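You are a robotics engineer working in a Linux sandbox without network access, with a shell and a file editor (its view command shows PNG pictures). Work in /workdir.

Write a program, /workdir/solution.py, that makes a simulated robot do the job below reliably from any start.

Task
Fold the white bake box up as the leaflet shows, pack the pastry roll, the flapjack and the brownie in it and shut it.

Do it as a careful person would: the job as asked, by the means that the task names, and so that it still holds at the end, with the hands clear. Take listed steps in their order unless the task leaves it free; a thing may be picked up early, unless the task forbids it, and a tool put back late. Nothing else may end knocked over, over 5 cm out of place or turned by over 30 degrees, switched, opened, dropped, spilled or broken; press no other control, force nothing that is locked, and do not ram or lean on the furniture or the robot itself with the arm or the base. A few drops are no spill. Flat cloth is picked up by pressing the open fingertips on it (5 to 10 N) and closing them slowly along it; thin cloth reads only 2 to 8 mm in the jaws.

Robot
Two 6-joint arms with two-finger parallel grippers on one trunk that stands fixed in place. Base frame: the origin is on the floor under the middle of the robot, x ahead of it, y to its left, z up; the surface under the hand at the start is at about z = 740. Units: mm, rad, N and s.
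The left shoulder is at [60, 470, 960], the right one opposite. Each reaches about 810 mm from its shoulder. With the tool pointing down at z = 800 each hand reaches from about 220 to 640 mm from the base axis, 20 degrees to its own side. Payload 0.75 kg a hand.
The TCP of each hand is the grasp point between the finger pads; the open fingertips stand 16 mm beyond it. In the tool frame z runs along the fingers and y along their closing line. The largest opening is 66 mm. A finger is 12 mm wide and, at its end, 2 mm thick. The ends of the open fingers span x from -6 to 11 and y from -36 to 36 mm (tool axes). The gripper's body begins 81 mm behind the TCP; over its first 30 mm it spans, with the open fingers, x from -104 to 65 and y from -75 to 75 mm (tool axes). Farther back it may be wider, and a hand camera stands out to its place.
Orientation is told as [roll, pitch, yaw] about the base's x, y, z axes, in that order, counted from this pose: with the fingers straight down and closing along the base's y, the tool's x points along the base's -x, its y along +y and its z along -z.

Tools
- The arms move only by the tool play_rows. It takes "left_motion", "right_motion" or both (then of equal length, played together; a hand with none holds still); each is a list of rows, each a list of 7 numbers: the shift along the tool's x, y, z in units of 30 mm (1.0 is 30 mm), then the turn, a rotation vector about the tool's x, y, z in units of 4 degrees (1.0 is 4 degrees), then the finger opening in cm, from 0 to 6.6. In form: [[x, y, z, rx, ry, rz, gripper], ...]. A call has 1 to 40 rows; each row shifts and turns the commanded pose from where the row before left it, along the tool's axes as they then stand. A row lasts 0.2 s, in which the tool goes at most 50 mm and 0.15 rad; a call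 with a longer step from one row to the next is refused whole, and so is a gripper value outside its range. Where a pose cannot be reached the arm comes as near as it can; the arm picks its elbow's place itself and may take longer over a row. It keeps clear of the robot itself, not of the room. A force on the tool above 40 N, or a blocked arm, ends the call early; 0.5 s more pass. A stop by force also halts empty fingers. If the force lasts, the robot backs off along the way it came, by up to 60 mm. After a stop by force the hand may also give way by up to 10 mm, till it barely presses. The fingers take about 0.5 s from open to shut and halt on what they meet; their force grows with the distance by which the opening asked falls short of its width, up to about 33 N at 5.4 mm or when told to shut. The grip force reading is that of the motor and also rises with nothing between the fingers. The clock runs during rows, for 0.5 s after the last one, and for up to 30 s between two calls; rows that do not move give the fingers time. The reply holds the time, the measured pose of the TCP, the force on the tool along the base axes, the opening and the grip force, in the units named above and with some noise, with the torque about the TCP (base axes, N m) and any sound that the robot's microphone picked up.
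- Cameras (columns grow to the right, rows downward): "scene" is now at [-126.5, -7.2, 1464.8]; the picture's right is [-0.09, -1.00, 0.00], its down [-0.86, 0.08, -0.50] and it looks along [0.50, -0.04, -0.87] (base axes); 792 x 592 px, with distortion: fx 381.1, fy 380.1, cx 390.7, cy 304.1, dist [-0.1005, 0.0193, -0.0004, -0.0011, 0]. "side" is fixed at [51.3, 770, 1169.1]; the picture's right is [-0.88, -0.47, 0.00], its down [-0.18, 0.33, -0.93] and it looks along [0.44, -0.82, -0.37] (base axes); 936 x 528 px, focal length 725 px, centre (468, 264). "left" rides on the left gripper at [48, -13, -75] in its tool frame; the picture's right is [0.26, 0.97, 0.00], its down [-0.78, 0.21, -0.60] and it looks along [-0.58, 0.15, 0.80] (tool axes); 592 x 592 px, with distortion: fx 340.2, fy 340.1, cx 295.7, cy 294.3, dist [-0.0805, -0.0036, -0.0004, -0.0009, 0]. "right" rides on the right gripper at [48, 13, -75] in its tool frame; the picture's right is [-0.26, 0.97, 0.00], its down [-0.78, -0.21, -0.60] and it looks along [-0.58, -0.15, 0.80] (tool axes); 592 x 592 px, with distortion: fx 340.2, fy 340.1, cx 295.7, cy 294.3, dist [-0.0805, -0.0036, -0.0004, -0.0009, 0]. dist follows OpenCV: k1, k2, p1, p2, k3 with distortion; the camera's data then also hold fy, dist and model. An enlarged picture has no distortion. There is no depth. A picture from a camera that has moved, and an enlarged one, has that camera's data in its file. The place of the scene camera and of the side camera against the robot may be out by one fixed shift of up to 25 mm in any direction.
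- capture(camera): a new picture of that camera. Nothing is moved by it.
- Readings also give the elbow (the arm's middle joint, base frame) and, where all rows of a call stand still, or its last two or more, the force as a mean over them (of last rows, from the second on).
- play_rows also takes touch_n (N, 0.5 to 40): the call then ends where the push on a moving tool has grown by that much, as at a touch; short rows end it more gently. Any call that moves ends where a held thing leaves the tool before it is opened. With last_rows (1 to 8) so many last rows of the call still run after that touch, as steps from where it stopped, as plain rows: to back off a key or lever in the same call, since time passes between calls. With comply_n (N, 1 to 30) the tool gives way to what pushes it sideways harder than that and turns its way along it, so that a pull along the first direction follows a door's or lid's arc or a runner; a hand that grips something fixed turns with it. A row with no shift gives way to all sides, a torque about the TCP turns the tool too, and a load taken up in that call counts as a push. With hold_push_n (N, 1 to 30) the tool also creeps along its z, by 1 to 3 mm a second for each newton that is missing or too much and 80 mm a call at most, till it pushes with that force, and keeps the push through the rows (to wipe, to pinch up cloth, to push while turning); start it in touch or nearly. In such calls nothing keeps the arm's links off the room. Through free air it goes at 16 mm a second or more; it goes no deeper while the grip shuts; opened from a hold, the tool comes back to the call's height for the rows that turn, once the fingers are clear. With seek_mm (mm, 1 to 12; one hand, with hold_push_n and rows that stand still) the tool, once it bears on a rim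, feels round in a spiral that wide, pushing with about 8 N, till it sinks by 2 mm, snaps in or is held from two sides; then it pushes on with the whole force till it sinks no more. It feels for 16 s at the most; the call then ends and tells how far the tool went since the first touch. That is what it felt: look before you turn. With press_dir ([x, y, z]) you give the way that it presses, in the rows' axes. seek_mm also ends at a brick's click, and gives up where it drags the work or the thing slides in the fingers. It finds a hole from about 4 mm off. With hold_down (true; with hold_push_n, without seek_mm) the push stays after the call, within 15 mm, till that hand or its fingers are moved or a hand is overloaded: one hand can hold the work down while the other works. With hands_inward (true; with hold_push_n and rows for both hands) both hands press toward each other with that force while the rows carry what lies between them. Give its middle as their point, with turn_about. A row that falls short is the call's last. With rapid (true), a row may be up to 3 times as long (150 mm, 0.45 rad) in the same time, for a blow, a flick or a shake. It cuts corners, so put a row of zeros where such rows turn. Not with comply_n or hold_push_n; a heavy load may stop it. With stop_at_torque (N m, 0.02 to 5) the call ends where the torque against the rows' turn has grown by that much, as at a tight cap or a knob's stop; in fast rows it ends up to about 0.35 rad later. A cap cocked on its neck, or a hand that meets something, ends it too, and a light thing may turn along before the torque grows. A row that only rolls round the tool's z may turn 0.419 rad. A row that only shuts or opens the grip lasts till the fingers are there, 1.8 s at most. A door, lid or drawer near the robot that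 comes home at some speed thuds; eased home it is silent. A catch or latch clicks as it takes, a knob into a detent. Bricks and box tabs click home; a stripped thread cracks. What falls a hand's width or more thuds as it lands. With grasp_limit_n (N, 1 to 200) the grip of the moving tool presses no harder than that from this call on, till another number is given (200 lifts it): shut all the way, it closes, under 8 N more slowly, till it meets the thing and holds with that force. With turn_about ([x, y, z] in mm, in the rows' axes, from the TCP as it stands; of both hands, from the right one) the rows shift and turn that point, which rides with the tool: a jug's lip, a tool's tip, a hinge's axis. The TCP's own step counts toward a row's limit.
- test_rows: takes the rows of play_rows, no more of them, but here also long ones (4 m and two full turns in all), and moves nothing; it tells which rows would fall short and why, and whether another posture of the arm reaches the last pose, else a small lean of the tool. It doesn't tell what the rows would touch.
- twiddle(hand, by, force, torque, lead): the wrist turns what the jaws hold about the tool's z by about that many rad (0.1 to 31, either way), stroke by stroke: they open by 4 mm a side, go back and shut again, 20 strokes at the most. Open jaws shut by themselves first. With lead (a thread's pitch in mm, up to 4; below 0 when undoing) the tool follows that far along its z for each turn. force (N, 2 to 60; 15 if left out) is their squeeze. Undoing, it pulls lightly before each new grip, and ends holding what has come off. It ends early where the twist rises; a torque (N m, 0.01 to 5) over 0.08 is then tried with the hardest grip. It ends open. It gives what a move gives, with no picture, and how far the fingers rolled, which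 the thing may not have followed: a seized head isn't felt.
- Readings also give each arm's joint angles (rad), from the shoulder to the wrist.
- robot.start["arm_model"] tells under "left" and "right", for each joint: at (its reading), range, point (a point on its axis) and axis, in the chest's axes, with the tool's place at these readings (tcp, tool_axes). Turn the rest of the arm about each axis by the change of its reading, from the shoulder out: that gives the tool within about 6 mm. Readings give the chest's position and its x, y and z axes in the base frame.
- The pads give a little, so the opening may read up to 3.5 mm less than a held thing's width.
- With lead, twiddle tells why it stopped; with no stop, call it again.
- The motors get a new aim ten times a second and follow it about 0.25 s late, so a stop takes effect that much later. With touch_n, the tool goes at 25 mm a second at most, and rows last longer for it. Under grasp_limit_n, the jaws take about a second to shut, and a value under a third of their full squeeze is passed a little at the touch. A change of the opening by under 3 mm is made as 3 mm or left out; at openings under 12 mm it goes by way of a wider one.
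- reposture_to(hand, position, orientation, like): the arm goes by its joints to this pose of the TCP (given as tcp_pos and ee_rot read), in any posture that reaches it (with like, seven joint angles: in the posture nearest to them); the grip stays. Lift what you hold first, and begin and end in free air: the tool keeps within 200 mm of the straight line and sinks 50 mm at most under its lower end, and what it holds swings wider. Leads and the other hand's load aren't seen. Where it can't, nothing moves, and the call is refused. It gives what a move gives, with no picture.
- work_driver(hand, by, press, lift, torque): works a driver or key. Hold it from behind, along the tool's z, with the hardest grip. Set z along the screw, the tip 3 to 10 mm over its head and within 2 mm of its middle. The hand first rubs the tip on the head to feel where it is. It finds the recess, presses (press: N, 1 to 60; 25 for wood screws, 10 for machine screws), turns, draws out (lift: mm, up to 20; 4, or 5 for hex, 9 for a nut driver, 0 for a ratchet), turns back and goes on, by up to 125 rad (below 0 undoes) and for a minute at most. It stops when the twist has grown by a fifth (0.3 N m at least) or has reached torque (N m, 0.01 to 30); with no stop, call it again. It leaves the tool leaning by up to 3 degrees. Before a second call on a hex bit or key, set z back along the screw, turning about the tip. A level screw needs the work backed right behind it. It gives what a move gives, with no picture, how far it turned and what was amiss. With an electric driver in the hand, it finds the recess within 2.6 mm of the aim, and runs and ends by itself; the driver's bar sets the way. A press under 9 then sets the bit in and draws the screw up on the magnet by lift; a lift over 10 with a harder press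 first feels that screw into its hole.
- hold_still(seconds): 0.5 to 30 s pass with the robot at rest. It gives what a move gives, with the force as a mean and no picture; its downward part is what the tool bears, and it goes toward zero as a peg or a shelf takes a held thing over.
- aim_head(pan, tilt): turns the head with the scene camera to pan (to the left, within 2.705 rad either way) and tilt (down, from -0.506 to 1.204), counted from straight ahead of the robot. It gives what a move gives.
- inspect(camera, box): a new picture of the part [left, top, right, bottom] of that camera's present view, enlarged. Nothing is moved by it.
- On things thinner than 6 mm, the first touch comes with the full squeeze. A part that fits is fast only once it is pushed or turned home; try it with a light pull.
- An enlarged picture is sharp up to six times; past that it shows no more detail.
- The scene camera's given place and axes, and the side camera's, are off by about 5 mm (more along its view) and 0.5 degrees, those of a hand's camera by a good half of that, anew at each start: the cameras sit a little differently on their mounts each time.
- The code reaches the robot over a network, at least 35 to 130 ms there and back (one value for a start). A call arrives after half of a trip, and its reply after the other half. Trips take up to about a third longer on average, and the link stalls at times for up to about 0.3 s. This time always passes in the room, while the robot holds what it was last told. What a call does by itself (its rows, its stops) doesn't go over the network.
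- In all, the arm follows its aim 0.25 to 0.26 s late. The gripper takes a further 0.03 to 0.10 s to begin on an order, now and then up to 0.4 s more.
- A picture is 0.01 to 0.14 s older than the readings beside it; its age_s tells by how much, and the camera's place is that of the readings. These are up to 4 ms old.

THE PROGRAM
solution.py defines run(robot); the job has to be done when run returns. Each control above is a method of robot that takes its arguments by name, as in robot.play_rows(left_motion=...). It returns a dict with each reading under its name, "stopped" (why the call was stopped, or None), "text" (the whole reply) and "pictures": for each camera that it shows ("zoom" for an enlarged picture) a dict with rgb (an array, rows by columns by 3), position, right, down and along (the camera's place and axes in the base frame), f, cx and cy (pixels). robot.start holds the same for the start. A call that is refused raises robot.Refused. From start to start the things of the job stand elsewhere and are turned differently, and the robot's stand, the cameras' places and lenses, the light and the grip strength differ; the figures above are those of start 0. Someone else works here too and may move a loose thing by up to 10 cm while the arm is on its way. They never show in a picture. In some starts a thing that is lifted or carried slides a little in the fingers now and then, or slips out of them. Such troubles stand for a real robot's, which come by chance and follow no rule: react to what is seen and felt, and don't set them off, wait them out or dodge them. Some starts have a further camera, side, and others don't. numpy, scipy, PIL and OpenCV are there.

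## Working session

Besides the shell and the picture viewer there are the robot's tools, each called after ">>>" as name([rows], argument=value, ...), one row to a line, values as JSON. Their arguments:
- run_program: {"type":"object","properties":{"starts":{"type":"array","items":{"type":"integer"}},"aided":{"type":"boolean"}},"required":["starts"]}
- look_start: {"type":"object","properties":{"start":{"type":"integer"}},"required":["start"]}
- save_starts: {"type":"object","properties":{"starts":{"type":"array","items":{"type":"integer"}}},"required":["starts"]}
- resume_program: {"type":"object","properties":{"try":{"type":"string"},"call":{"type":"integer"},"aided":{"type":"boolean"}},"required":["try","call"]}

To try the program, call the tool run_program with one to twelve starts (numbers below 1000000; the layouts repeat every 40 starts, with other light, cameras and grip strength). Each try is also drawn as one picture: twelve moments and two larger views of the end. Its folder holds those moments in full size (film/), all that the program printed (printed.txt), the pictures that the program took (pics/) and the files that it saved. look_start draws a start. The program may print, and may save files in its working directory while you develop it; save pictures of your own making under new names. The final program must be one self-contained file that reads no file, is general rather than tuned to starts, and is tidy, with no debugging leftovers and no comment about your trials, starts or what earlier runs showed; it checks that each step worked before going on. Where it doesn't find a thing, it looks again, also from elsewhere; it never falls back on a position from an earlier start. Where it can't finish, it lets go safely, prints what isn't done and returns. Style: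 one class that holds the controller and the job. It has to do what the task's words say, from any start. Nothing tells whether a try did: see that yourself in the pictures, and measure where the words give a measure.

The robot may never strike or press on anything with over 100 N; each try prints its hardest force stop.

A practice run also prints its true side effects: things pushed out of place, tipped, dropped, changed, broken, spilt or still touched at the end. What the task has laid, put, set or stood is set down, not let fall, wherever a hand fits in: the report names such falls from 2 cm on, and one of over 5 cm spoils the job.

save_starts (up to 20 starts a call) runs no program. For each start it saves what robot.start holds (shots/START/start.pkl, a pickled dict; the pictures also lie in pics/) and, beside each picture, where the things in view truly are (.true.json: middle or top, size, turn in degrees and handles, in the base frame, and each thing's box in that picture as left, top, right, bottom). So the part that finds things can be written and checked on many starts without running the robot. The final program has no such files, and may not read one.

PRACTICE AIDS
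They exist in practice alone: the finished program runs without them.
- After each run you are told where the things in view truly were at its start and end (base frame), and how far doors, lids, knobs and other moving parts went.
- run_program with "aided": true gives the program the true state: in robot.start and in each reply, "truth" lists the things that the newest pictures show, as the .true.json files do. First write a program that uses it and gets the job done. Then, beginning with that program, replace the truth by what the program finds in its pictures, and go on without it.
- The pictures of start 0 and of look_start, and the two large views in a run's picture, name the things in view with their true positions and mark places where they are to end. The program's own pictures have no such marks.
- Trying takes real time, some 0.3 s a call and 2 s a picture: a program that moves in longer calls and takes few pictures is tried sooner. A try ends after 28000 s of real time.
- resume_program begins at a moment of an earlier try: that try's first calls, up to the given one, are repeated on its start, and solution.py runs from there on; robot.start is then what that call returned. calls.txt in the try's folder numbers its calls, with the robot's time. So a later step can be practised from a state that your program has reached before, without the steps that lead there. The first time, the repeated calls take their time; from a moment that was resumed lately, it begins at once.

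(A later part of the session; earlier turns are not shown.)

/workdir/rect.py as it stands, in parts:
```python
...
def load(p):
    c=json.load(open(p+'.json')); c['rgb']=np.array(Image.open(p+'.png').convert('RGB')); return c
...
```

>>> run_program(starts=[0])

```text
start 0: the program ran to its end; ended at 32 s after 45 calls; force stops 0; side effects: none; picture: runs/004_start0/film.png
truly, at the start (base frame, mm): white bake box middle [388.0, -37.0, 741.0], turned -176.0 degrees; pastry roll middle [545.0, 222.0, 758.0], turned -106.0 degrees; white bake box inside top [389.0, -39.0, 743.0], turned -176.0 degrees; flapjack middle [474.0, 248.0, 755.0], turned -115.0 degrees; brownie middle [401.0, 275.0, 756.0], turned -102.0 degrees; white bake box right side middle [272.0, -46.0, 741.0], turned to 0.0 degrees (shut 90.0, open 0.0); white bake box back wall middle [396.0, -136.0, 741.0], turned to -0.0 degrees (shut 90.0, open 0.0); white bake box front wall middle [381.0, 63.0, 741.0], turned to -0.0 degrees (shut 90.0, open 0.0); white bake box right back ear middle [279.0, -145.0, 741.0], turned to 0.0 degrees (shut 90.0, open 0.0); orange t-shirt middle [534.0, 554.0, 775.0], its own corners (two of the hem, then the upper outer ends) [[593.0, 579.0, 741.0], [543.0, 531.0, 741.0], [428.0, 565.0, 741.0], [509.0, 593.0, 741.0]], the middle of its top edge [518.0, 575.0, 817.0], 17% lying open; baking sheet middle [474.0, 248.0, 744.0], turned -110.0 degrees; white bake box right front ear middle [264.0, 54.0, 741.0], turned to -0.0 degrees (shut 90.0, open 0.0); white bake box wall top middle [379.0, 91.0, 741.0], turned to -0.0 degrees (shut 90.0, open 0.0); white bake box left side middle [505.0, -28.0, 741.0], turned to 0.0 degrees (shut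 90.0, open 0.0); white bake box inner wall middle [377.0, 120.0, 741.0], turned to -0.0 degrees (shut 90.0, open 0.0); white bake box left back ear middle [513.0, -127.0, 741.0], turned to 0.0 degrees (shut 90.0, open 0.0)
truly, at the end (base frame, mm): white bake box middle [388.0, -37.0, 741.0], turned -176.0 degrees; pastry roll middle [545.0, 222.0, 758.0], turned -106.0 degrees; white bake box inside top [389.0, -39.0, 743.0], turned -176.0 degrees; flapjack middle [474.0, 248.0, 755.0], turned -115.0 degrees; brownie middle [401.0, 275.0, 756.0], turned -102.0 degrees; white bake box right side middle [272.0, -46.0, 741.0], turned to 0.0 degrees (shut 90.0, open 0.0); white bake box back wall middle [396.0, -136.0, 741.0], turned to -0.0 degrees (shut 90.0, open 0.0); white bake box front wall middle [381.0, 63.0, 741.0], turned to -0.0 degrees (shut 90.0, open 0.0); white bake box right back ear middle [279.0, -145.0, 741.0], turned to 0.0 degrees (shut 90.0, open 0.0); white bake box right front ear middle [264.0, 54.0, 741.0], turned to -0.0 degrees (shut 90.0, open 0.0); white bake box wall top middle [379.0, 91.0, 741.0], turned to -0.0 degrees (shut 90.0, open 0.0); white bake box left side middle [505.0, -28.0, 741.0], turned to 0.0 degrees (shut 90.0, open 0.0); white bake box inner wall middle [377.0, 120.0, 741.0], turned to -0.0 degrees (shut 90.0, open 0.0); white bake box left back ear middle [513.0, -127.0, 741.0], turned to 0.0 degrees (shut 90.0, open 0.0); white bake box lid middle [403.0, -231.0, 741.0], turned to 0.0 degrees (shut 90.0, open 0.0); white bake box left front ear middle [498.0, 72.0, 741.0], turned to -0.0 degrees (shut 90.0, open 0.0)
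truly, parts that move: white bake box right side turns from 90 (shut) to 0 (open) degrees: 0 at the start, 0 to 0 on the way, 0 at the end; white bake box back wall turns from 90 (shut) to 0 (open) degrees: -0 at the start, -0 to -0 on the way, -0 at the end; white bake box front wall turns from 90 (shut) to 0 (open) degrees: -0 at the start, -0 to -0 on the way, -0 at the end; white bake box right back ear turns from 90 (shut) to 0 (open) degrees: 0 at the start, 0 to 0 on the way, 0 at the end; white bake box right front ear turns from 90 (shut) to 0 (open) degrees: -0 at the start, -0 to -0 on the way, -0 at the end; white bake box wall top turns from 90 (shut) to 0 (open) degrees: -0 at the start, -0 to -0 on the way, -0 at the end; white bake box left side turns from 90 (shut) to 0 (open) degrees: 0 at the start, 0 to 0 on the way, 0 at the end; white bake box inner wall turns from 90 (shut) to 0 (open) degrees: -0 at the start, -0 to -0 on the way, -0 at the end
66.1 0.1 []
y+2 9.9 None [349.1, -44.1, 909.2] [-0.007, 0.002, 0.003] [-10.9, -17.7, -3.7] 66.1 0.0 []
y-2 10.7 None [349.2, -43.5, 908.9] [-0.005, 0.002, 0.003] [4.2, 6.2, 4.5] 66.1 0.0 []
y-2 11.4 None [348.9, -44.6, 907.4] [-0.008, 0.004, 0.003] [5.2, 8.0, 4.8] 66.1 0.1 []
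y-2 12.2 None [348.4, -46.8, 904.2] [-0.014, 0.009, 0.002] [6.5, 10.7, 3.4] 66.1 0.1 []
y-2 13.0 None [348.5, -48.7, 901.3] [-0.017, 0.01, 0.002] [7.2, 11.8, 3.2] 66.1 0.1 []
y-2 13.8 None [347.9, -50.2, 898.7] [-0.023, 0.012, 0.002] [7.5, 13.9, 2.4] 66.1 0.1 []
z+2 14.6 None [347.9, -51.8, 894.5] [-0.025, 0.014, 0.004] [9.1, 14.1, 1.2] 66.1 0.1 []
z+2 15.3 None [348.2, -52.3, 892.6] [-0.021, 0.014, 0.003] [10.0, 15.1, 1.6] 66.1 0.0 []
z+2 16.1 None [348.3, -52.3, 891.9] [-0.021, 0.012, 0.003] [9.2, 14.4, 2.3] 66.1 0.1 []
z+2 16.9 None [348.3, -52.4, 891.8] [-0.019, 0.012, 0.003] [5.3, 7.7, 0.3] 66.1 0.0 []
z+2 17.7 None [348.3, -52.3, 890.5] [-0.017, 0.01, 0.003] [7.5, 11.7, 1.6] 66.1 0.1 []
z+2 18.4 None [348.7, -51.8, 890.4] [-0.015, 0.009, 0.003] [6.5, 9.5, 1.6] 66.1 0.1 []
z-2 19.2 None [348.5, -52.1, 890.1] [-0.015, 0.01, 0.003] [8.6, 12.0, 2.3] 66.1 0.0 []
z-2 20.0 None [348.2, -52.5, 890.2] [-0.017, 0.012, 0.003] [-2.0, -3.4, -4.0] 66.1 0.1 []
z-2 20.7 None [348.3, -52.6, 891.1] [-0.019, 0.012, 0.004] [-6.4, -8.9, -4.8] 66.1 0.2 []
z-2 21.5 None [348.1, -53.1, 892.6] [-0.023, 0.014, 0.003] [-6.2, -9.1, -5.6] 66.1 0.0 []
z-2 22.3 None [347.8, -53.5, 892.9] [-0.025, 0.016, 0.003] [-1.3, -1.9, -5.1] 66.1 0.0 []
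z-2 23.1 None [347.4, -53.8, 893.2] [-0.028, 0.017, 0.002] [-4.5, -6.6, -6.0] 66.1 0.1 []
z-2 23.8 None [347.0, -54.6, 893.6] [-0.029, 0.021, 0.002] [-3.1, -4.7, -7.0] 66.1 0.1 []
z-2 24.6 None [347.1, -54.8, 894.5] [-0.031, 0.021, 0.002] [-3.0, -5.3, -6.6] 66.1 0.0 []
right hand would fall short: row 2 (row 2: joint 2 at its end (1 is at the shoulder); short by 187.0 mm and 0.0 rad; no clear posture reaches the last pose from here)
rep 25.8 None [349.7, -51.0, 858.3] [-0.003, 0.003, 0.41] [2.4, 3.6, 5.3] 66.1 0.1 []
zero 26.6 None [349.6, -51.1, 857.8] [-0.004, 0.004, 0.412] [1.6, 2.5, 4.9] 66.1 0.0 []
rep 28.7 None [348.9, -50.9, 855.8] [0.009, 0.002, 1.99] [-3.9, -3.5, 2.5] 66.1 0.2 []
zero 29.5 None [348.8, -51.0, 855.7] [0.009, 0.002, 1.99] [-2.7, -3.3, 2.6] 66.1 0.1 []
shut 30.9 None [349.3, -51.4, 855.3] [0.007, 0.005, 1.991] [-1.7, -3.9, 3.5] 0.0 25.9 []
rep 31.7 None [349.1, -51.4, 855.2] [0.007, 0.005, 1.991] [-1.0, -2.2, 2.9] 0.0 26.1 []
real 19.920004844665527
```

```bash
cd /workdir; cat runs/004_start0/printed.txt | head -42; ls runs/004_start0/pics; python3 -c "
from PIL import Image
import numpy as np, glob
fs=sorted(glob.glob('runs/004_start0/pics/*zoom.png'))
ims=[np.array(Image.open(f).convert('RGB')) for f in fs]
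print([i.shape for i in ims])
ims=[(255*(i/255.)**0.55).astype(np.uint8) for i in ims]
Image.fromarray(np.vstack(ims)).save('v/a.png')
"
```

```text
/workdir/runs/004_start0 ['.link', 'solution.py', 'printed.txt', 'pics'] True 2
zero 0.8 None [350.5, -51.1, 1023.4] [-0.012, 0.007, 0.002] [-3.6, -3.8, -3.4] 66.1 0.0 []
zero 1.6 None [350.6, -51.1, 1023.5] [-0.012, 0.007, 0.002] [-6.4, -10.0, -5.4] 66.1 0.0 []
zero 2.4 None [350.6, -51.0, 1023.6] [-0.012, 0.007, 0.002] [-5.6, -9.5, -5.6] 66.1 0.0 []
real 0.8738276958465576
down120 3.7 None [348.4, -52.0, 911.2] [-0.007, 0.003, 0.004] [4.0, 6.2, 4.6] 66.1 0.0 []
time: 3.7
left_tcp_pos: [427.2, 390.2, 1012.4]
left_ee_rot: [0.002, 0.007, 0.0]
left_contact_force: [-2.6, 0.6, -1.3]
left_wrist_torque: [-0.12, -0.18, 0.01]
left_opening: 66.1
left_finger_force: 0.1
left_joint angles: [0.215, 0.07, 0.0, 1.644, 0.0, 1.436, 0.213]
left_elbow: [139.1, 452.9, 1255.0]
right_tcp_pos: [348.4, -52.0, 911.2]
right_ee_rot: [-0.007, 0.003, 0.004]
right_contact_force: [4.0, 6.2, 4.6]
right_wrist_torque: [-0.18, 0.21, 0.01]
right_opening: 66.1
right_finger_force: 0.0
right_joint angles: [0.967, 0.592, 0.0, 1.197, 0.0, 1.361, 0.963]
right_elbow: [183.1, -292.0, 1176.1]
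right joints allow a turn about the tool's z of: [2.094, -4.014]
chest position: [0.3, 0.1, 960.1]
chest axes: [[1.0, 0.0, 0.0], [0.0, 1.0, 0.0], [0.0, 0.0, 1.0]]
head pan, tilt: [-0.089, 1.047]
zero 4.5 None [348.2, -52.1, 910.1] [-0.007, 0.003, 0.004] [5.0, 5.7, 4.1] 66.1 0.1 []
zero 5.3 None [348.1, -52.2, 909.9] [-0.009, 0.003, 0.004] [3.8, 6.8, 5.3] 66.1 0.0 []
zero 6.0 None [348.1, -52.2, 909.7] [-0.009, 0.003, 0.004] [3.9, 5.2, 3.6] 66.1 0.0 []
y+2 6.8 None [348.1, -51.3, 909.6] [-0.007, 0.003, 0.004] [-10.5, -17.4, -2.3] 66.1 0.1 []
y+2 7.6 None [348.3, -49.7, 910.0] [-0.005, 0.002, 0.004] [-11.3, -17.3, -3.0] 66.1 0.1 []
y+2 8.3 None [348.9, -48.0, 909.3] [-0.005, 0.002, 0.004] [-10.9, -17.6, -2.7] 66.1 0.0 []
y+2 9.1 None [349.5, -45.8, 909.2] [-0.007, 0.002, 0.003] [-11.4, -17.9, -3.4] 66.1 0.1 []
y+2 9.9 None [349.1, -44.1, 909.2] [-0.007, 0.002, 0.003] [-10.9, -17.7, -3.7] 66.1 0.0 []
y-2 10.7 None [349.2, -43.5, 908.9] [-0.005, 0.002, 0.003] [4.2, 6.2, 4.5] 66.1 0.0 []
y-2 11.4 None [348.9, -44.6, 907.4] [-0.008, 0.004, 0.003] [5.2, 8.0, 4.8] 66.1 0.1 []
y-2 12.2 None [348.4, -46.8, 904.2] [-0.014, 0.009, 0.002] [6.5, 10.7, 3.4] 66.1 0.1 []
y-2 13.0 None [348.5, -48.7, 901.3] [-0.017, 0.01, 0.002] [7.2, 11.8, 3.2] 66.1 0.1 []
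y-2 13.8 None [347.9, -50.2, 898.7] [-0.023, 0.012, 0.002] [7.5, 13.9, 2.4] 66.1 0.1 []
z+2 14.6 None [347.9, -51.8, 894.5] [-0.025, 0.014, 0.004] [9.1, 14.1, 1.2] 66.1 0.1 []
z+2 15.3 None [348.2, -52.3, 892.6] [-0.021, 0.014, 0.003] [10.0, 15.1, 1.6] 66.1 0.0 []
000_left.json
000_left.png
000_right.json
000_right.png
000_scene.json
000_scene.png
000_side.json
000_side.png
037_side.json
037_side.png
041_zoom.json
041_zoom.png
042_right.json
042_right.png
045_zoom.json
045_zoom.png
046_right.json
046_right.png
048_right.json
048_right.png
051_zoom.json
051_zoom.png
[(528, 936, 3), (528, 936, 3), (528, 936, 3)]
```

View /workdir/v/a.png

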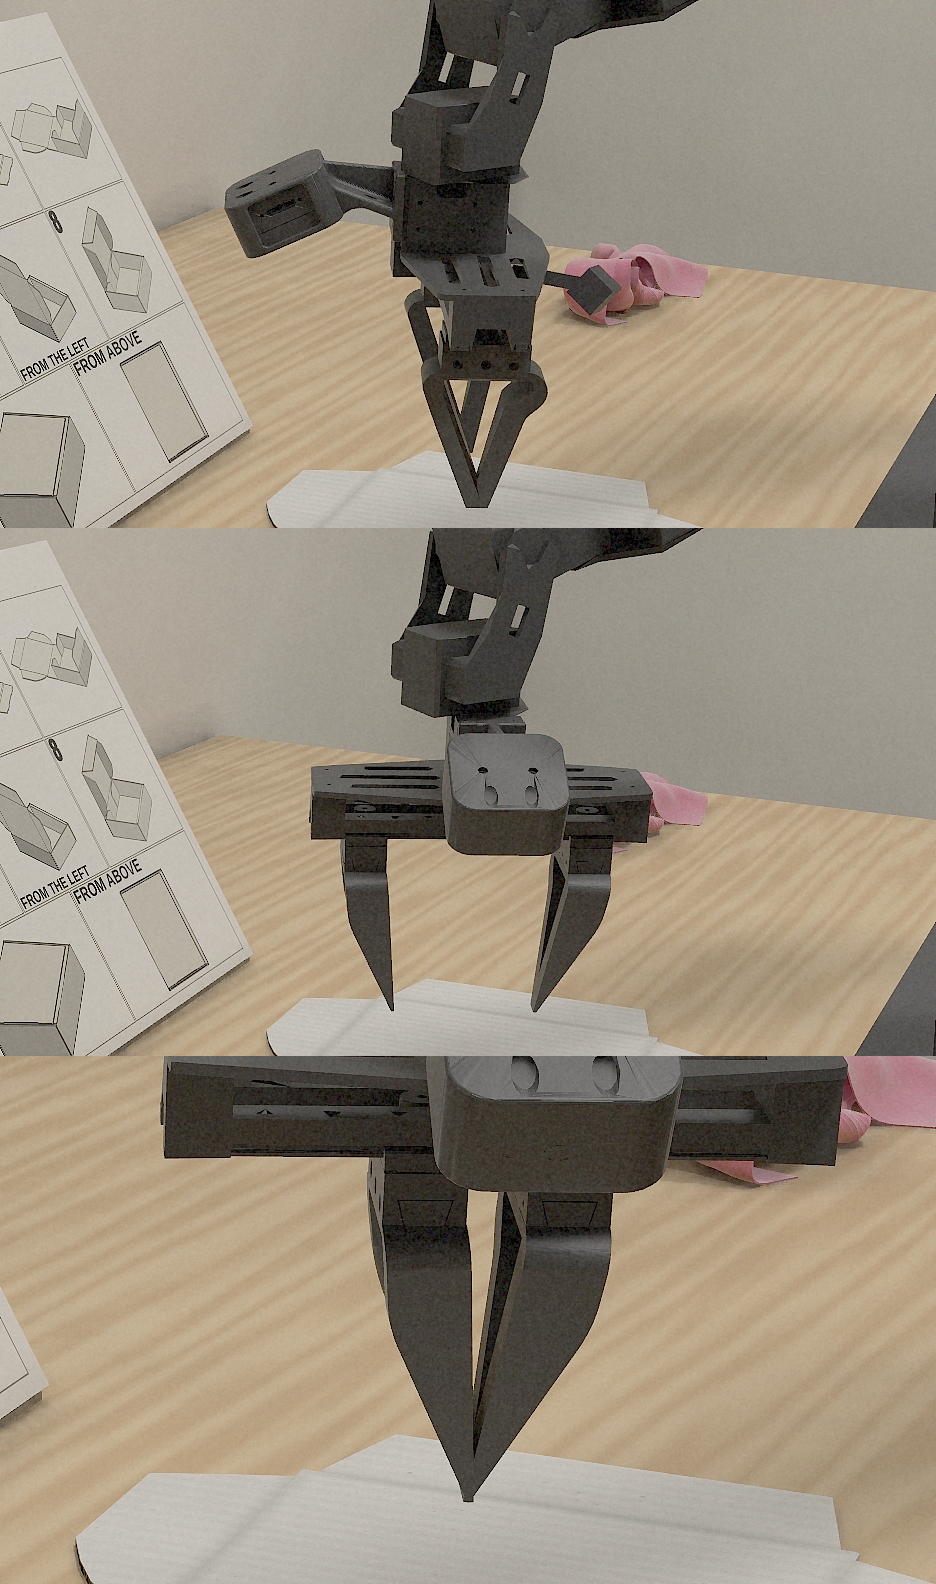

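```bash
cd /workdir; cat > dev/kin.py <<'EOF'
import numpy as np
from scipy.spatial.transform import Rotation as Rot
R0=np.diag([-1.,1,-1])
RL=np.array([[0,0,1.],[0,1,0],[-1,0,0]])
SH={'left':np.array([60.,470,960]),'right':np.array([60.,-470,960])}
SG={'left':-1,'right':1}
L1=np.hypot(300,60); A1=np.arctan2(60,300); L2=300.; L3=200.
def rx(a): c,s=np.cos(a),np.sin(a); return np.array([[1,0,0],[0,c,-s],[0,s,c]])
def ry(a): c,s=np.cos(a),np.sin(a); return np.array([[c,0,s],[0,1,0],[-s,0,c]])
def rz(a): c,s=np.cos(a),np.sin(a); return np.array([[c,-s,0],[s,c,0],[0,0,1]])
def rpy2R(r): return Rot.from_euler('xyz',r).as_matrix()@R0
def R2rpy(R): return Rot.from_matrix(R@R0).as_euler('xyz')
def chain(hand,q):
    s=SG[hand]; H=rz(s*q[0]); S=SH[hand]
    E=S+H@ry(q[1]+A1)@[0,0,L1]
    F=H@ry(q[1]+q[2]-np.pi/2); W=E+F[:,0]*L2
    G=F@rx(s*q[3]); K=G@ry(q[4]); R=K@rx(s*q[5])@RL
    pts=np.array([S,S,E,W,W,W]); ax=np.array([[0,0,s],H[:,1],H[:,1],s*F[:,0],G[:,1],s*K[:,0]])
    return W+R[:,2]*L3,R,pts,ax
def fk(hand,q): return chain(hand,q)[:2]
def jac(hand,q,p=None):
    P,R,pts,ax=chain(hand,q)
    if p is None: p=P
    return np.vstack([np.cross(ax,p-pts).T,ax.T])
def ik(hand,p,R,near=None):
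    s=SG[hand]; w=p-R[:,2]*L3-SH[hand]; h=np.arctan2(w[1],w[0]); r=np.hypot(w[0],w[1]); d=np.linalg.norm(w)
    if d>L1+L2-0.5: return None
    a=np.arctan2(r,w[2])-np.arccos((L1*L1+d*d-L2*L2)/(2*L1*d)); q2=a-A1
    f=np.arctan2(-(w[2]-L1*np.cos(a)),r-L1*np.sin(a)); q3=f-q2+np.pi/2
    M=(rz(h)@ry(f)).T@R@RL.T
    q5=np.arccos(np.clip(M[0,0],-1,1)); q4=np.arctan2(M[1,0],-M[2,0]); q6=np.arctan2(M[0,1],M[0,2])
    q=np.array([s*h,q2,q3,s*q4,q5,s*q6])
    if near is not None:
        alt=q.copy(); alt[3]+=np.pi; alt[5]+=np.pi; alt[4]*=-1
        c=[near+(x-near+np.pi)%(2*np.pi)-np.pi for x in (q,alt)]
        q=min(c,key=lambda x:np.abs(x-near).sum())
    return q
def q6(r,hand): return np.delete(np.array(r[hand+'_joint angles'],float),2)
if __name__=='__main__':
    import pickle
    for s in range(0,40,5):
        d=pickle.load(open(f'/workdir/shots/{s}/start.pkl','rb'))
        for h in ('left','right'):
            q=np.delete(np.array(d['arm_model'][h]['at']),2); p,R=fk(h,q)
            print(s,h,np.round(p-d[h+'_tcp_pos'],1),np.round(R2rpy(R)-d[h+'_ee_rot'],3),np.round(ik(h,p,R)-q,4),d['chest position'],d['chest axes'][0])
EOF
python3 dev/kin.py
cat > solution.py <<'EOF'
import sys; sys.path.insert(0,'/workdir/dev')
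import numpy as np, pickle
from kin import *
def run(robot):
    rng=np.random.default_rng(1); log=[]
    def rec(hand,p,R,r,tag):
        log.append(dict(hand=hand,p=p.copy(),R=R.copy(),tag=tag,r={k:v for k,v in r.items() if k not in('pictures','text')}))
    for hand in ('right','left'):
        s=SG[hand]
        p=np.array([380.,-s*120,900]); R=rpy2R([0,0,0])
        r=robot.reposture_to(hand=hand,position=list(p),orientation=[0,0,0]); rec(hand,p,R,r,'rep')
        q=ik(hand,p,R)
        def go(qs,tag):
            nonlocal p,R
            rows=[]
            for qq in qs:
                p2,R2=fk(hand,qq)
                rows.append([*(R.T@(p2-p)/30),*(np.degrees(Rot.from_matrix(R.T@R2).as_rotvec())/4),6.6]); p,R=p2,R2
            r=robot.play_rows(**{hand+'_motion':[list(map(float,x)) for x in rows]}); rec(hand,p,R,r,tag)
            if r['stopped']: print(r['stopped'])
        for j in range(6):
            st=[0.012,0.012,0.012,0.03,0.02,0.03][j]
            for d in [1]*4+[-1]*8+[1]*4:
                q=q.copy(); q[j]+=d*st; go([q],f'j{j}')
        for k in range(24):
            while True:
                pt=np.array([rng.uniform(300,470),s*rng.uniform(-300,100),rng.uniform(840,920)])
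                Rt=Rot.from_rotvec([s*rng.uniform(-0.3,0.8),rng.uniform(-0.7,0.3),0]).as_matrix()@rpy2R([0,0,rng.uniform(-1.5,1.5)])
                q2=ik(hand,pt,Rt,q)
                if q2 is not None and q2[1]<1.15 and q2[4]>0.3 and q2[4]<2.1 and abs(q2[5])<2.8 and abs(q2[3])<2.8 and q2[2]>0.3: break
            n=int(np.abs(q2-q).max()/0.08)+8
            n=min(n,40)
            qs=[q+(q2-q)*(i+1)/n for i in range(n)]
            try: go(qs,'far')
            except robot.Refused as e: print(e); return
            q=q2
            go([q],'rest')
            if k%2==0:
                r=robot.capture(camera=hand); log[-1]['pic']=r['pictures'][hand]
        r=robot.reposture_to(hand=hand,position=[350,-s*450,1000],orientation=[0,0,0])
    pickle.dump(log,open('log.pkl','wb'))
EOF
```

```text
0 left [ 0.4 -0.  -0.3] [ 0.     0.002 -0.001] [ 0. -0.  0. -0. -0.  0.] [0.3, 0.1, 960.1] [1.0, 0.0004, 0.0]
0 right [-0.1  0.1 -0.7] [ 0.     0.    -0.001] [ 0.  0. -0. -0.  0.  0.] [0.3, 0.1, 960.1] [1.0, 0.0004, 0.0]
5 left [ 0.3 -0.5 -0.6] [ 0.     0.001 -0.001] [-0.  0.  0. -0. -0.  0.] [0.1, -0.0, 960.0] [1.0, 0.0004, 0.0]
5 right [ 0.1  0.4 -0.4] [-0.     0.001 -0.   ] [ 0. -0.  0. -0.  0. -0.] [0.1, -0.0, 960.0] [1.0, 0.0004, 0.0]
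10 left [ 0.3 -0.5 -0.5] [ 0.001  0.001 -0.001] [ 0. -0.  0.  0.  0.  0.] [0.1, -0.0, 960.1] [1.0, 0.0004, 0.0]
10 right [ 0.2  0.2 -0.3] [0.001 0.001 0.   ] [ 0. -0.  0.  0. -0.  0.] [0.1, -0.0, 960.1] [1.0, 0.0004, 0.0]
15 left [ 0.3 -0.4 -0.3] [-0.     0.001 -0.001] [ 0.  0. -0.  0.  0.  0.] [0.1, -0.1, 960.0] [1.0, 0.0004, 0.0]
15 right [ 0.1  0.2 -0.5] [ 0.  0. -0.] [ 0. -0.  0.  0.  0.  0.] [0.1, -0.1, 960.0] [1.0, 0.0004, 0.0]
20 left [ 0.3 -0.1 -0.3] [ 0.     0.001 -0.001] [ 0.  0.  0. -0. -0.  0.] [0.0, 0.1, 960.1] [1.0, 0.0, 0.0]
20 right [-0.1  0.4 -0.5] [0.    0.001 0.   ] [ 0. -0.  0. -0. -0.  0.] [0.0, 0.1, 960.1] [1.0, 0.0, 0.0]
25 left [ 0.2 -0.4 -0.4] [ 0.    -0.    -0.001] [-0. -0.  0.  0. -0. -0.] [-0.1, -0.1, 960.0] [1.0, 0.0, 0.0]
25 right [ 0.4  0.2 -0.3] [-0.     0.001  0.001] [ 0. -0. -0. -0.  0.  0.] [-0.1, -0.1, 960.0] [1.0, 0.0, 0.0]
30 left [ 0.1 -0.4 -0.6] [0.    0.001 0.   ] [ 0.  0.  0. -0.  0. -0.] [-0.0, 0.1, 960.2] [1.0, 0.0, 0.0]
30 right [ 0.3  0.3 -0.3] [0.    0.001 0.001] [ 0. -0.  0. -0. -0. -0.] [-0.0, 0.1, 960.2] [1.0, 0.0, 0.0]
35 left [ 0.5  0.  -0.2] [-0.     0.001 -0.001] [-0. -0. -0. -0.  0. -0.] [0.0, -0.0, 960.1] [1.0, 0.0, 0.0]
35 right [-0.2  0.3 -0.6] [0.    0.001 0.001] [ 0.  0.  0. -0. -0.  0.] [0.0, -0.0, 960.1] [1.0, 0.0, 0.0]
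```

>>> run_program(starts=[0], aided=true)

```text
start 0: the program ran to its end; ended at 449 s after 316 calls; force stops 0; side effects: none; picture: runs/005_start0/film.png
truly, at the start (base frame, mm): white bake box middle [388.0, -37.0, 741.0], turned -176.0 degrees; pastry roll middle [545.0, 222.0, 758.0], turned -106.0 degrees; white bake box inside top [389.0, -39.0, 743.0], turned -176.0 degrees; flapjack middle [474.0, 248.0, 755.0], turned -115.0 degrees; brownie middle [401.0, 275.0, 756.0], turned -102.0 degrees; white bake box right side middle [272.0, -46.0, 741.0], turned to 0.0 degrees (shut 90.0, open 0.0); white bake box back wall middle [396.0, -136.0, 741.0], turned to -0.0 degrees (shut 90.0, open 0.0); white bake box front wall middle [381.0, 63.0, 741.0], turned to -0.0 degrees (shut 90.0, open 0.0); white bake box right back ear middle [279.0, -145.0, 741.0], turned to 0.0 degrees (shut 90.0, open 0.0); orange t-shirt middle [534.0, 554.0, 775.0], its own corners (two of the hem, then the upper outer ends) [[593.0, 579.0, 741.0], [543.0, 531.0, 741.0], [428.0, 565.0, 741.0], [509.0, 593.0, 741.0]], the middle of its top edge [518.0, 575.0, 817.0], 17% lying open; baking sheet middle [474.0, 248.0, 744.0], turned -110.0 degrees; white bake box right front ear middle [264.0, 54.0, 741.0], turned to -0.0 degrees (shut 90.0, open 0.0); white bake box wall top middle [379.0, 91.0, 741.0], turned to -0.0 degrees (shut 90.0, open 0.0); white bake box left side middle [505.0, -28.0, 741.0], turned to 0.0 degrees (shut 90.0, open 0.0); white bake box inner wall middle [377.0, 120.0, 741.0], turned to -0.0 degrees (shut 90.0, open 0.0); white bake box left back ear middle [513.0, -127.0, 741.0], turned to 0.0 degrees (shut 90.0, open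 0.0)
truly, at the end (base frame, mm): white bake box middle [388.0, -37.0, 741.0], turned -176.0 degrees; pastry roll middle [545.0, 222.0, 758.0], turned -106.0 degrees; white bake box inside top [389.0, -39.0, 743.0], turned -176.0 degrees; flapjack middle [474.0, 248.0, 755.0], turned -115.0 degrees; brownie middle [396.0, 303.0, 756.0], turned -96.0 degrees; white bake box lid flap middle [410.0, -320.0, 741.0], turned to 0.0 degrees (shut 90.0, open 0.0); orange t-shirt middle [534.0, 554.0, 775.0], its own corners (two of the hem, then the upper outer ends) [[593.0, 579.0, 741.0], [543.0, 531.0, 741.0], [428.0, 565.0, 741.0], [509.0, 593.0, 741.0]], the middle of its top edge [518.0, 575.0, 817.0], 17% lying open; white bake box right lid wing middle [297.0, -242.0, 741.0], turned to 0.0 degrees (shut 90.0, open 0.0); white bake box lid middle [403.0, -231.0, 741.0], turned to 0.0 degrees (shut 90.0, open 0.0); baking sheet middle [474.0, 248.0, 744.0], turned -110.0 degrees; white bake box left lid wing middle [509.0, -226.0, 741.0], turned to 0.0 degrees (shut 90.0, open 0.0); white bake box right back ear middle [279.0, -145.0, 741.0], turned to 0.0 degrees (shut 90.0, open 0.0); white bake box back wall middle [396.0, -136.0, 741.0], turned to -0.0 degrees (shut 90.0, open 0.0); white bake box inner wall middle [377.0, 120.0, 741.0], turned to -0.0 degrees (shut 90.0, open 0.0); lens cloth middle [487.0, -776.0, 756.0], its own corners [[459.0, -701.0, 741.0], [468.0, -782.0, 741.0], [552.0, -892.0, 741.0], [429.0, -802.0, 741.0]], 24% lying open; white bake box wall top middle [379.0, 91.0, 741.0], turned to -0.0 degrees (shut 90.0, open 0.0)
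truly, parts that move: white bake box right side turns from 90 (shut) to 0 (open) degrees: 0 at the start, 0 to 0 on the way, 0 at the end; white bake box back wall turns from 90 (shut) to 0 (open) degrees: -0 at the start, -0 to -0 on the way, -0 at the end; white bake box front wall turns from 90 (shut) to 0 (open) degrees: -0 at the start, -0 to -0 on the way, -0 at the end; white bake box right back ear turns from 90 (shut) to 0 (open) degrees: 0 at the start, 0 to 0 on the way, 0 at the end; white bake box right front ear turns from 90 (shut) to 0 (open) degrees: -0 at the start, -0 to -0 on the way, -0 at the end; white bake box wall top turns from 90 (shut) to 0 (open) degrees: -0 at the start, -0 to -0 on the way, -0 at the end; white bake box left side turns from 90 (shut) to 0 (open) degrees: 0 at the start, 0 to 0 on the way, 0 at the end; white bake box inner wall turns from 90 (shut) to 0 (open) degrees: -0 at the start, -0 to -0 on the way, -0 at the end
```

```bash
cd /workdir; cat > dev/an1.py <<'EOF'
import pickle,sys; sys.path.insert(0,'dev')
from kin import *
np.set_printoptions(precision=3,suppress=True,linewidth=200)
log=pickle.load(open('runs/005_start0/log.pkl','rb'))
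import matplotlib
EOF
python3 -c "import matplotlib" 2>&1; python3 -c "import mujoco" 2>&1; pip list 2>/dev/null | head -30; which gcc g++ cc
cat > dev/an1.py <<'EOF'
import pickle,sys; sys.path.insert(0,'dev')
from kin import *
np.set_printoptions(precision=0,suppress=True,linewidth=200)
log=pickle.load(open('runs/005_start0/log.pkl','rb'))
for hand in ('right','left'):
  L=[l for l in log if l['hand']==hand]
  for j in range(6):
    print(hand,j,[int(round(1000*(ik(hand,l['p'],l['R'],q6(l['r'],hand))-q6(l['r'],hand))[j])) for l in L if l['tag']==f'j{j}'])
  prev=None
  for l in L:
    q=q6(l['r'],hand); qc=ik(hand,l['p'],l['R'],q)
    if l['tag']=='rest' and hand=='right':
        w=np.r_[l['r'][hand+'_contact_force'],l['r'][hand+'_wrist_torque']]; J=jac(hand,q); J[:3]/=1000
        print('dq',(qc-prev)*100,'err',(qc-q)*1000,'tau',J.T@w*100,'dp',l['r'][hand+'_tcp_pos']-l['p'],l['r']['time'])
    if l['tag']!='far': prev=qc
EOF
python3 dev/an1.py
```

```text
Traceback (most recent call last):
  File "<string>", line 1, in <module>
    import matplotlib
ModuleNotFoundError: No module named 'matplotlib'
right 0 [2, 4, 2, 0, -5, -5, -4, -6, -4, -2, -2, -2, 9, 7, 6, 4]
right 1 [-28, -16, -9, -6, -18, -30, -42, -50, -46, -51, -49, -47, -32, -20, -8, 1]
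right 2 [-3, 4, -2, -4, -16, -16, -21, -20, -11, -16, -14, -9, -4, 1, -3, -1]
right 3 [4, 1, 4, 3, -8, -5, -3, -3, -6, -6, -4, -7, 1, 6, 3, 2]
right 4 [9, 8, 5, 15, 0, 1, -5, -1, -5, -2, -1, -4, 14, 5, 12, 5]
right 5 [12, 9, 9, 8, 4, 3, 1, -1, 8, 4, -5, 3, 7, 18, 11, 6]
dq [ -5.  31. -47. -15.  39. -16.] err [  3.   1. -28.  -6.  16.   1.] tau [-42. 163. 461.  29. 335.   2.] dp [-3. -3. -7.] 80.0
dq [ 39. -17.  49. -50. -86. 119.] err [  5. -46.  -6.  -2.  -2.   5.] tau [ 116.   74. -427.  -41. -289.    6.] dp [ -1.  -8. -27.] 85.8
dq [ -30.  -48.   52.   45.   14. -233.] err [  1. -35.  -2.   7.   7.  -1.] tau [  96.   39. -368.    3. -281.   -1.] dp [ -1.  -3. -14.] 94.6
dq [ 12.  66. -96. -31.  17.  23.] err [  8.  -7. -18.  -7.   5.   6.] tau [-280.  184.  551.   31.  410.   -2.] dp [ 0. -6. -9.] 100.1
dq [ -65.  -67.  112.  127.  -32. -121.] err [ -3. -35.   5.  17.  -3. -11.] tau [-100.   76. -329.   44. -187.   -1.] dp [ -3.  -1. -13.] 106.0
dq [ 72.  43. -73. -92.  62. 150.] err [  5.   3. -31.  -2.  16.   7.] tau [-98. 123. 486.   6. 283.  -2.] dp [-2. -6. -7.] 112.7
dq [-43. -37.  50.  31. -61. -27.] err [  1. -35.  -5.   5.  -1.   1.] tau [   6.   14. -398.   13. -221.   -2.] dp [ -3.  -4. -17.] 117.0
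dq [ 53.  25. -17. -88. -43. 109.] err [  4.   1. -25.  -4.  -1.   2.] tau [-166.  -56.  316.   14.  203.    2.] dp [-1. -9. -9.] 122.7
dq [-89. -36.  45. 153.  73. -99.] err [  2. -33.   2.   9.   3.   0.] tau [ -95.   79. -314.   57. -262.   -0.] dp [ -1.  -3. -11.] 129.4
dq [ -2.   1.  -2. -18.  -5.  65.] err [  4. -15. -11.   3.  -3.   3.] tau [ 21.  91. 144. -27.  67.   1.] dp [-5. -3. -7.] 134.1
dq [  55.   70. -121.  -83.   58.  -98.] err [  6.  -0. -24.  -0.   8.  -1.] tau [-89. 258. 601.  38. 417.   3.] dp [-1. -6. -6.] 140.1
dq [-19. -57.  92. -15. -70. 181.] err [  2. -34.  -7.  -3.   3.   9.] tau [  72.   37. -420.  -20. -255.    5.] dp [ -3.  -3. -16.] 147.5
dq [ 22.  14.  -2. -28.   8.   9.] err [ 11.   3. -19.  -6.  11.   7.] tau [-132.   26.  351.   56.  192.    1.] dp [-2. -7. -4.] 151.1
dq [  9.   2.  -3. 113. -38. -67.] err [  8.  -5. -14.   4.  -4.  -3.] tau [ 48. -28. 264. -21. 182.  -3.] dp [-0. -7. -6.] 157.0
dq [ -7.  35. -82. -55.  69. 100.] err [  1.  -3. -28.  -1.  13.   4.] tau [-66. 230. 591.  -1. 415.  -1.] dp [-3. -3. -9.] 162.3
dq [  -9.  -24.   66.  -52.  -35. -146.] err [  5. -45.  -0.  -2.   0.   4.] tau [ 123.   78. -337.  -21. -246.    6.] dp [ -3.  -5. -21.] 169.1
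dq [-27. -19.  20.  76.  -2.  21.] err [  4. -41.  -3.   1.   2.   9.] tau [ -33.   24. -439.   13. -266.   -2.] dp [ -3.  -4. -17.] 174.0
dq [  54.   56. -106.  -33.   39.   93.] err [  7.   1. -33.  -5.  15.   9.] tau [-92. 337. 680.  21. 521.   1.] dp [-0. -5. -9.] 179.7
dq [-11. -77. 146. -34. -69. -37.] err [  8. -35.  -2.  -2.   1.   0.] tau [  93.   68. -335.    0. -187.   14.] dp [ -1.  -5. -13.] 186.2
dq [ -15.   66. -119.   89.   32. -173.] err [ -1.  -3. -25.   5.   8.  -5.] tau [186. 191. 551. -30. 374.  -4.] dp [ -3.  -4. -11.] 193.4
dq [ 14. -15.  43.  -2. -37. 235.] err [  7. -45. -10.  -6.   6.  14.] tau [-145.   49. -412.   10. -249.    1.] dp [ -1.  -8. -29.] 202.2
dq [   8.    9.  -31.  -62.   55. -195.] err [  2.  -2. -25.  -0.  10.  -4.] tau [-88. 187. 558.  40. 363.   6.] dp [-2. -5. -9.] 210.0
dq [-26.  -8.  30.  66.   4. 143.] err [  1. -44.   1.   3.   3.   8.] tau [ -50.   27. -408.   29. -336.  -13.] dp [ -3.  -5. -21.] 216.4
dq [ -29.  -11.   -4.    1.    5. -129.] err [ -1. -43. -12.   7.   1.  -6.] tau [ 21. 382. 226. -35. -27.   5.] dp [ -6.  -4. -25.] 222.6
left 0 [2, 1, 7, 2, -5, -5, -4, -4, -4, -4, -2, -2, 7, 3, 1, 1]
left 1 [-1, 2, -4, 0, -14, -26, -38, -48, -45, -53, -49, -47, -34, -22, -10, -3]
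left 2 [-5, -10, -7, -7, -11, -12, -15, -19, -17, -15, -14, -18, -9, 1, -1, 1]
left 3 [7, 2, 3, 7, -4, -8, -8, -5, -4, -9, -3, -7, -1, 3, 0, 7]
left 4 [4, 10, 7, 1, -5, -4, -2, -6, 0, -2, -3, -6, 0, 12, 7, 12]
left 5 [8, 12, 11, 9, 0, 3, -4, -1, -1, 0, 2, -2, 7, 9, 13, 11]which: no gcc in (/usr/local/sbin:/usr/local/bin:/usr/sbin:/usr/bin:/sbin:/bin)
which: no g++ in (/usr/local/sbin:/usr/local/bin:/usr/sbin:/usr/bin:/sbin:/bin)
which: no cc in (/usr/local/sbin:/usr/local/bin:/usr/sbin:/usr/bin:/sbin:/bin)
```

```bash
cd /workdir; cat > dev/vis0.py <<'EOF'
import numpy as np, cv2
from scipy.optimize import least_squares
from scipy.spatial.transform import Rotation as Rot
def camR(c): return np.stack([c['right'],c['down'],c['along']],1).astype(float)
def project(c,P,pos=None,R=None):
    if pos is None: pos=np.array(c['position'],float); R=camR(c)
    d=(P-pos)@R; z=np.maximum(d[...,2],1e-3); x=d[...,0]/z; y=d[...,1]/z
    if 'dist' in c:
        k1,k2,p1,p2,k3=c['dist']; r=np.minimum(x*x+y*y,2.5); s=1+k1*r+k2*r*r+k3*r**3
        x,y=x*s+2*p1*x*y+p2*(r+2*x*x),y*s+p1*(r+2*y*y)+2*p2*x*y
    return np.stack([c['cx']+c['f']*x,c['cy']+c.get('fy',c['f'])*y],-1)
half=[(0,180),(33,180),(34,183),(66,183),(67,180),(85.5,180),(88.6,126),(92.4,126),(94.6,129.5),(130.5,129.5),(140,110.5),(140,72),(142,72),(142,-72),(140,-72),(140,-110.5),(130.5,-129.5),(94.6,-129.5),(91.4,-125),(87,-125),(87,-132),(97,-134),(110,-146),(122,-163),(129.5,-179),(129.5,-239.5),(87,-255),(87,-263.5),(82,-263.5),(70.5,-305.5),(0,-305.5)]
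OUT=np.array(half+[(-x,y) for x,y in half[::-1]],float)
def samples(poly,step=6,minlen=12):
    P=[];N=[]
    for a,b in zip(poly[:-1],poly[1:]):
        L=np.linalg.norm(b-a)
        if L<minlen: continue
        t=(b-a)/L; n=np.array([-t[1],t[0]])
        k=max(1,int((L-6)/step))
        for s in np.linspace(4,L-4,k+1): P.append(a+s*t); N.append(n)
    return np.array(P),np.array(N)
SP,SN=samples(OUT)
def box2w(b,P,z=743.):
    c,s=np.cos(b[2]),np.sin(b[2])
    return np.stack([b[0]+c*P[:,0]-s*P[:,1],b[1]+s*P[:,0]+c*P[:,1],np.full(len(P),z)],1)
def cardness(rgb):
    f=cv2.GaussianBlur(rgb.astype(np.float32),(0,0),0.8)
    return f
def fitcam(c,b,pos=None,R=None,ranges=(40,25,12,6,4),SP=SP):
    f=cardness(c['rgb']); B=f[...,2]; H,W=B.shape
    sat=(f[...,0]-f[...,2])/(f[...,0]+f[...,2]+10)
    if pos is None: pos=np.array(c['position'],float); R=camR(c)
    P=box2w(b,SP); Q=box2w(b,SP+SN); T=box2w(b,SP+SN[:,::-1]*[1,-1])
    for rg in ranges:
        u=project(c,P,pos,R); t=project(c,T,pos,R)-u; n=t[:,::-1]*[1,-1]; n/=np.linalg.norm(n,axis=1)[:,None]+1e-9
        n*=np.sign(((project(c,Q,pos,R)-u)*n).sum(1))[:,None]
        s=np.arange(-rg-6,rg+6.01,0.5); g=(u[:,None]+n[:,None]*s[None,:,None]).astype(np.float32)
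        pb=cv2.remap(B,g[...,0],g[...,1],cv2.INTER_LINEAR,borderMode=cv2.BORDER_REPLICATE); ps=cv2.remap(sat,g[...,0],g[...,1],cv2.INTER_LINEAR,borderMode=cv2.BORDER_REPLICATE)
        d=pb[:,10:-14]-pb[:,14:-10]
        wood=(ps[:,24:]-ps[:,6:-18]>0.1)
        d=d*wood
        k=d.argmax(1); e=s[12:-12][k]; ii=np.arange(len(k))
        km=np.clip(k,1,d.shape[1]-2); y0,y1,y2=d[ii,km-1],d[ii,km],d[ii,km+1]
        e=e+np.clip(0.25*(y0-y2)/(y0-2*y1+y2-1e-6),-.25,.25)
        m=u+n*e[:,None]
        ok=(d.max(1)>10)&(m[:,0]>3)&(m[:,1]>3)&(m[:,0]<W-3)&(m[:,1]<H-3)
        if ok.sum()<15: return None
        cen=P[ok].mean(0)
        def ap(x):
            D=Rot.from_rotvec(x[3:]/200).as_matrix(); return cen+D@(pos-cen)+x[:3],D@R
        def res(x): return np.r_[((project(c,P[ok],*ap(x))-m[ok])*n[ok]).sum(1),x*0.01*rg]
        o=least_squares(res,np.zeros(6),loss='cauchy',f_scale=rg/6)
        pos,R=ap(o.x)
    r=o.fun[:-6]
    return pos,R,ok,r,m
def draw(c,b,pos=None,R=None,col=(255,0,0),im=None):
    if im is None: im=np.clip(c['rgb']*1.5,0,255).astype(np.uint8).copy()
    P=np.vstack([np.linspace(a,bb,6) for a,bb in zip(OUT[:-1],OUT[1:])])
    u=project(c,box2w(b,P),pos,R)
    cv2.polylines(im,[(u*16).astype(np.int32)],False,col,1,cv2.LINE_AA,4); return im
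EOF
cat > dev/an2.py <<'EOF'
import pickle,sys; sys.path.insert(0,'dev')
from kin import *; from vis0 import *
from PIL import Image
np.set_printoptions(precision=1,suppress=True,linewidth=200)
log=pickle.load(open('runs/005_start0/log.pkl','rb'))
b=[388.3,-37,np.radians(4.3)]
ims=[]
for l in log:
    if 'pic' not in l: continue
    c=l['pic']; hand=l['hand']; q=q6(l['r'],hand); p,Rt=fk(hand,q)
    o=fitcam(c,b); im=draw(c,b)
    if o:
        pos,R,ok,r,m=o; draw(c,b,pos,R,(0,255,0),im)
        D=R@camR(c).T; pt=pos+D@(p-c['position']); W=p-Rt[:,2]*200; Wt=pos+D@(W-c['position'])
        print(hand,ok.sum(),'%.2f'%np.median(abs(r)),'dtcp',pt-p,'dW',Wt-W,'drot',np.degrees(Rot.from_matrix(D).as_rotvec()),'tool',Rt.T@np.degrees(Rot.from_matrix(D).as_rotvec()),'q',np.degrees(q).round())
    ims.append(cv2.resize(im,(400,400),interpolation=cv2.INTER_AREA))
Image.fromarray(np.vstack([np.hstack(ims[i:i+4]) for i in (0,4,12)])).save('v/a.png')
EOF
python3 dev/an2.py
```

```text
right 69 0.14 dtcp [0.5 0.7 3.8] dW [-5.2  8.3  1.8] drot [-2.1 -0.9  2.8] tool [ 2.5 -1.3 -2.3] q [45. 45. 57. -8. 92. 39.]
right 141 0.14 dtcp [2.  0.6 4.2] dW [-3.6  2.9  2.9] drot [-1.5 -1.6  3.8] tool [ 1.7  0.5 -4. ] q [ 50.  10. 113. -12.  51. -26.]
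right 140 0.11 dtcp [-3.  -1.  -1.8] dW [-1.1  2.2  0.2] drot [-1.3 -1.6  3.9] tool [-0.2  1.2 -4.3] q [ 20.  10. 122.  43.  43. -82.]
right 80 0.11 dtcp [-0.5 -2.2 -1.1] dW [-3.8  1.  -0.9] drot [-1.6 -1.9  3.9] tool [ 1.3 -0.  -4.5] q [ 36.  13. 109.   8.  43. -12.]
right 181 0.13 dtcp [-5.8 -2.6 -2.1] dW [-2.9  4.1  2. ] drot [-1.5 -1.7  3.8] tool [ 2.3  0.6 -3.7] q [ 15.   6. 125.  45.  60.  -7.]
right 99 0.09 dtcp [1.4 0.3 4.2] dW [-5.5  4.7  2.7] drot [-1.4 -1.2  3. ] tool [ 2.3  0.7 -2.5] q [ 45.  45.  55. -12.  90. -26.]
right 63 0.14 dtcp [0.1 5.8 4.5] dW [-5.   9.9  0.6] drot [-2.8 -0.7  3.1] tool [ 0.9 -2.  -3.7] q [ 47.  20. 106. -37.  55.  82.]
right 80 0.08 dtcp [-2.1 -0.1  1.2] dW [-6.3  6.7  0.8] drot [-2.4 -1.3  2.8] tool [ 0.3 -2.3 -3.2] q [ 49.  42.  58.  -4.  72. 102.]
right 55 0.13 dtcp [-4.4  1.4  1.6] dW [-7.8 10.9  2.7] drot [-2.8 -1.5  4.1] tool [ 2.6 -1.2 -4.3] q [ 28.  20. 105.   9.  52.  30.]
right 83 0.17 dtcp [-1.8  2.7  2.8] dW [-7.6  5.   0.5] drot [-2.2 -1.9  3.7] tool [ 1.1 -1.6 -4.3] q [ 52.   7. 129. -29.  34.  62.]
right 80 0.11 dtcp [-7.6  1.6  0.4] dW [-7.7  5.8  2.7] drot [-2.  -2.   3.6] tool [ 0.8 -1.1 -4.4] q [52. 36. 85. 21. 31. 97.]
right 101 0.16 dtcp [-3.  -1.2  1. ] dW [-5.   7.4  3.3] drot [-1.4 -1.4  3.9] tool [ 1.7 -2.  -3.6] q [42. 37. 84. 23. 65. 68.]
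left 40 0.20 dtcp [ -4.5 -43.   -1.3] dW [-17.2 -70.9  -2.9] drot [ 6.7 -3.4  5. ] tool [-8.1 -3.4 -2. ] q [ 61.  37.  81. -15.  45.  66.]
left 126 0.10 dtcp [ 1.2 -5.7 -3.2] dW [-2.5 -9.3 -1.8] drot [ 1.7 -2.7 -2.4] tool [-0.8 -1.3  3.7] q [63. 36. 78.  9. 35. 77.]
left 123 0.14 dtcp [-6.2 -7.3 -5. ] dW [ -9.6 -13.3  -0. ] drot [ 1.7 -2.3 -1.6] tool [-1.4  2.   2.2] q [ 40.  57.  39.  37.  74. -49.]
left 94 0.12 dtcp [ -3.1 -13.1  -0.4] dW [ -7.8 -11.8  -4.4] drot [ 1.8 -2.1 -2.8] tool [-1.6 -0.9  3.5] q [ 66.  34.  92. -51.  43.  29.]
left 100 0.13 dtcp [-0.9 -8.2 -1.4] dW [ -7.5 -13.2  -4.1] drot [ 2.  -1.5 -2.2] tool [-2.3  0.8  2.2] q [ 52.  54.  47. -17.  80. -15.]
left 40 0.08 dtcp [ 4.8 -4.6  4.2] dW [-0.2 -7.7 -0.7] drot [ 2.5 -1.3 -1.7] tool [ 1.6 -1.5  2.4] q [ 64.  50.  60. -41.  73. 158.]
left 77 0.15 dtcp [ 2.9 -6.1 -1.6] dW [-2.3 -9.2 -2.3] drot [ 1.8 -2.2 -3. ] tool [-0.6 -1.7  3.8] q [ 56.  22. 101.  -8.  39.  73.]
left 105 0.11 dtcp [-1.9 -6.2 -3.9] dW [  1.2 -11.3   0.5] drot [ 2.  -1.5 -3.1] tool [-2.1  0.4  3.3] q [ 22.  20. 117.  62.  44. -10.]
left 98 0.11 dtcp [  1.3 -11.7  -0.6] dW [ -5.  -10.1  -4.7] drot [ 1.9 -1.2 -3.3] tool [-2.  -0.9  3.4] q [ 52.   7. 129. -54.  48.  18.]
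left 48 0.27 dtcp [ -0.5 -11.9  19.1] dW [  4.9 -30.5  23.9] drot [ 6.2  0.8 -3.9] tool [-5.6  1.2  4.7] q [ 43.   6. 125.   6.  31.  46.]
left 175 0.15 dtcp [-4.6 -8.4 -2.7] dW [ -7.3 -10.9  -2.3] drot [ 1.4 -2.  -3.1] tool [-0.9  0.6  3.8] q [ 52.  17. 114.  10.  28. -36.]
left 86 0.11 dtcp [ 3.2 -5.8 -0. ] dW [ 2.2 -8.2  0.6] drot [ 1.8 -1.5 -3.2] tool [-0.5 -0.6  3.9] q [ 52.  12. 120.  -2.  21.  84.]/workdir/dev/vis0.py:61: RuntimeWarning: invalid value encountered in cast
  cv2.polylines(im,[(u*16).astype(np.int32)],False,col,1,cv2.LINE_AA,4); return im
```

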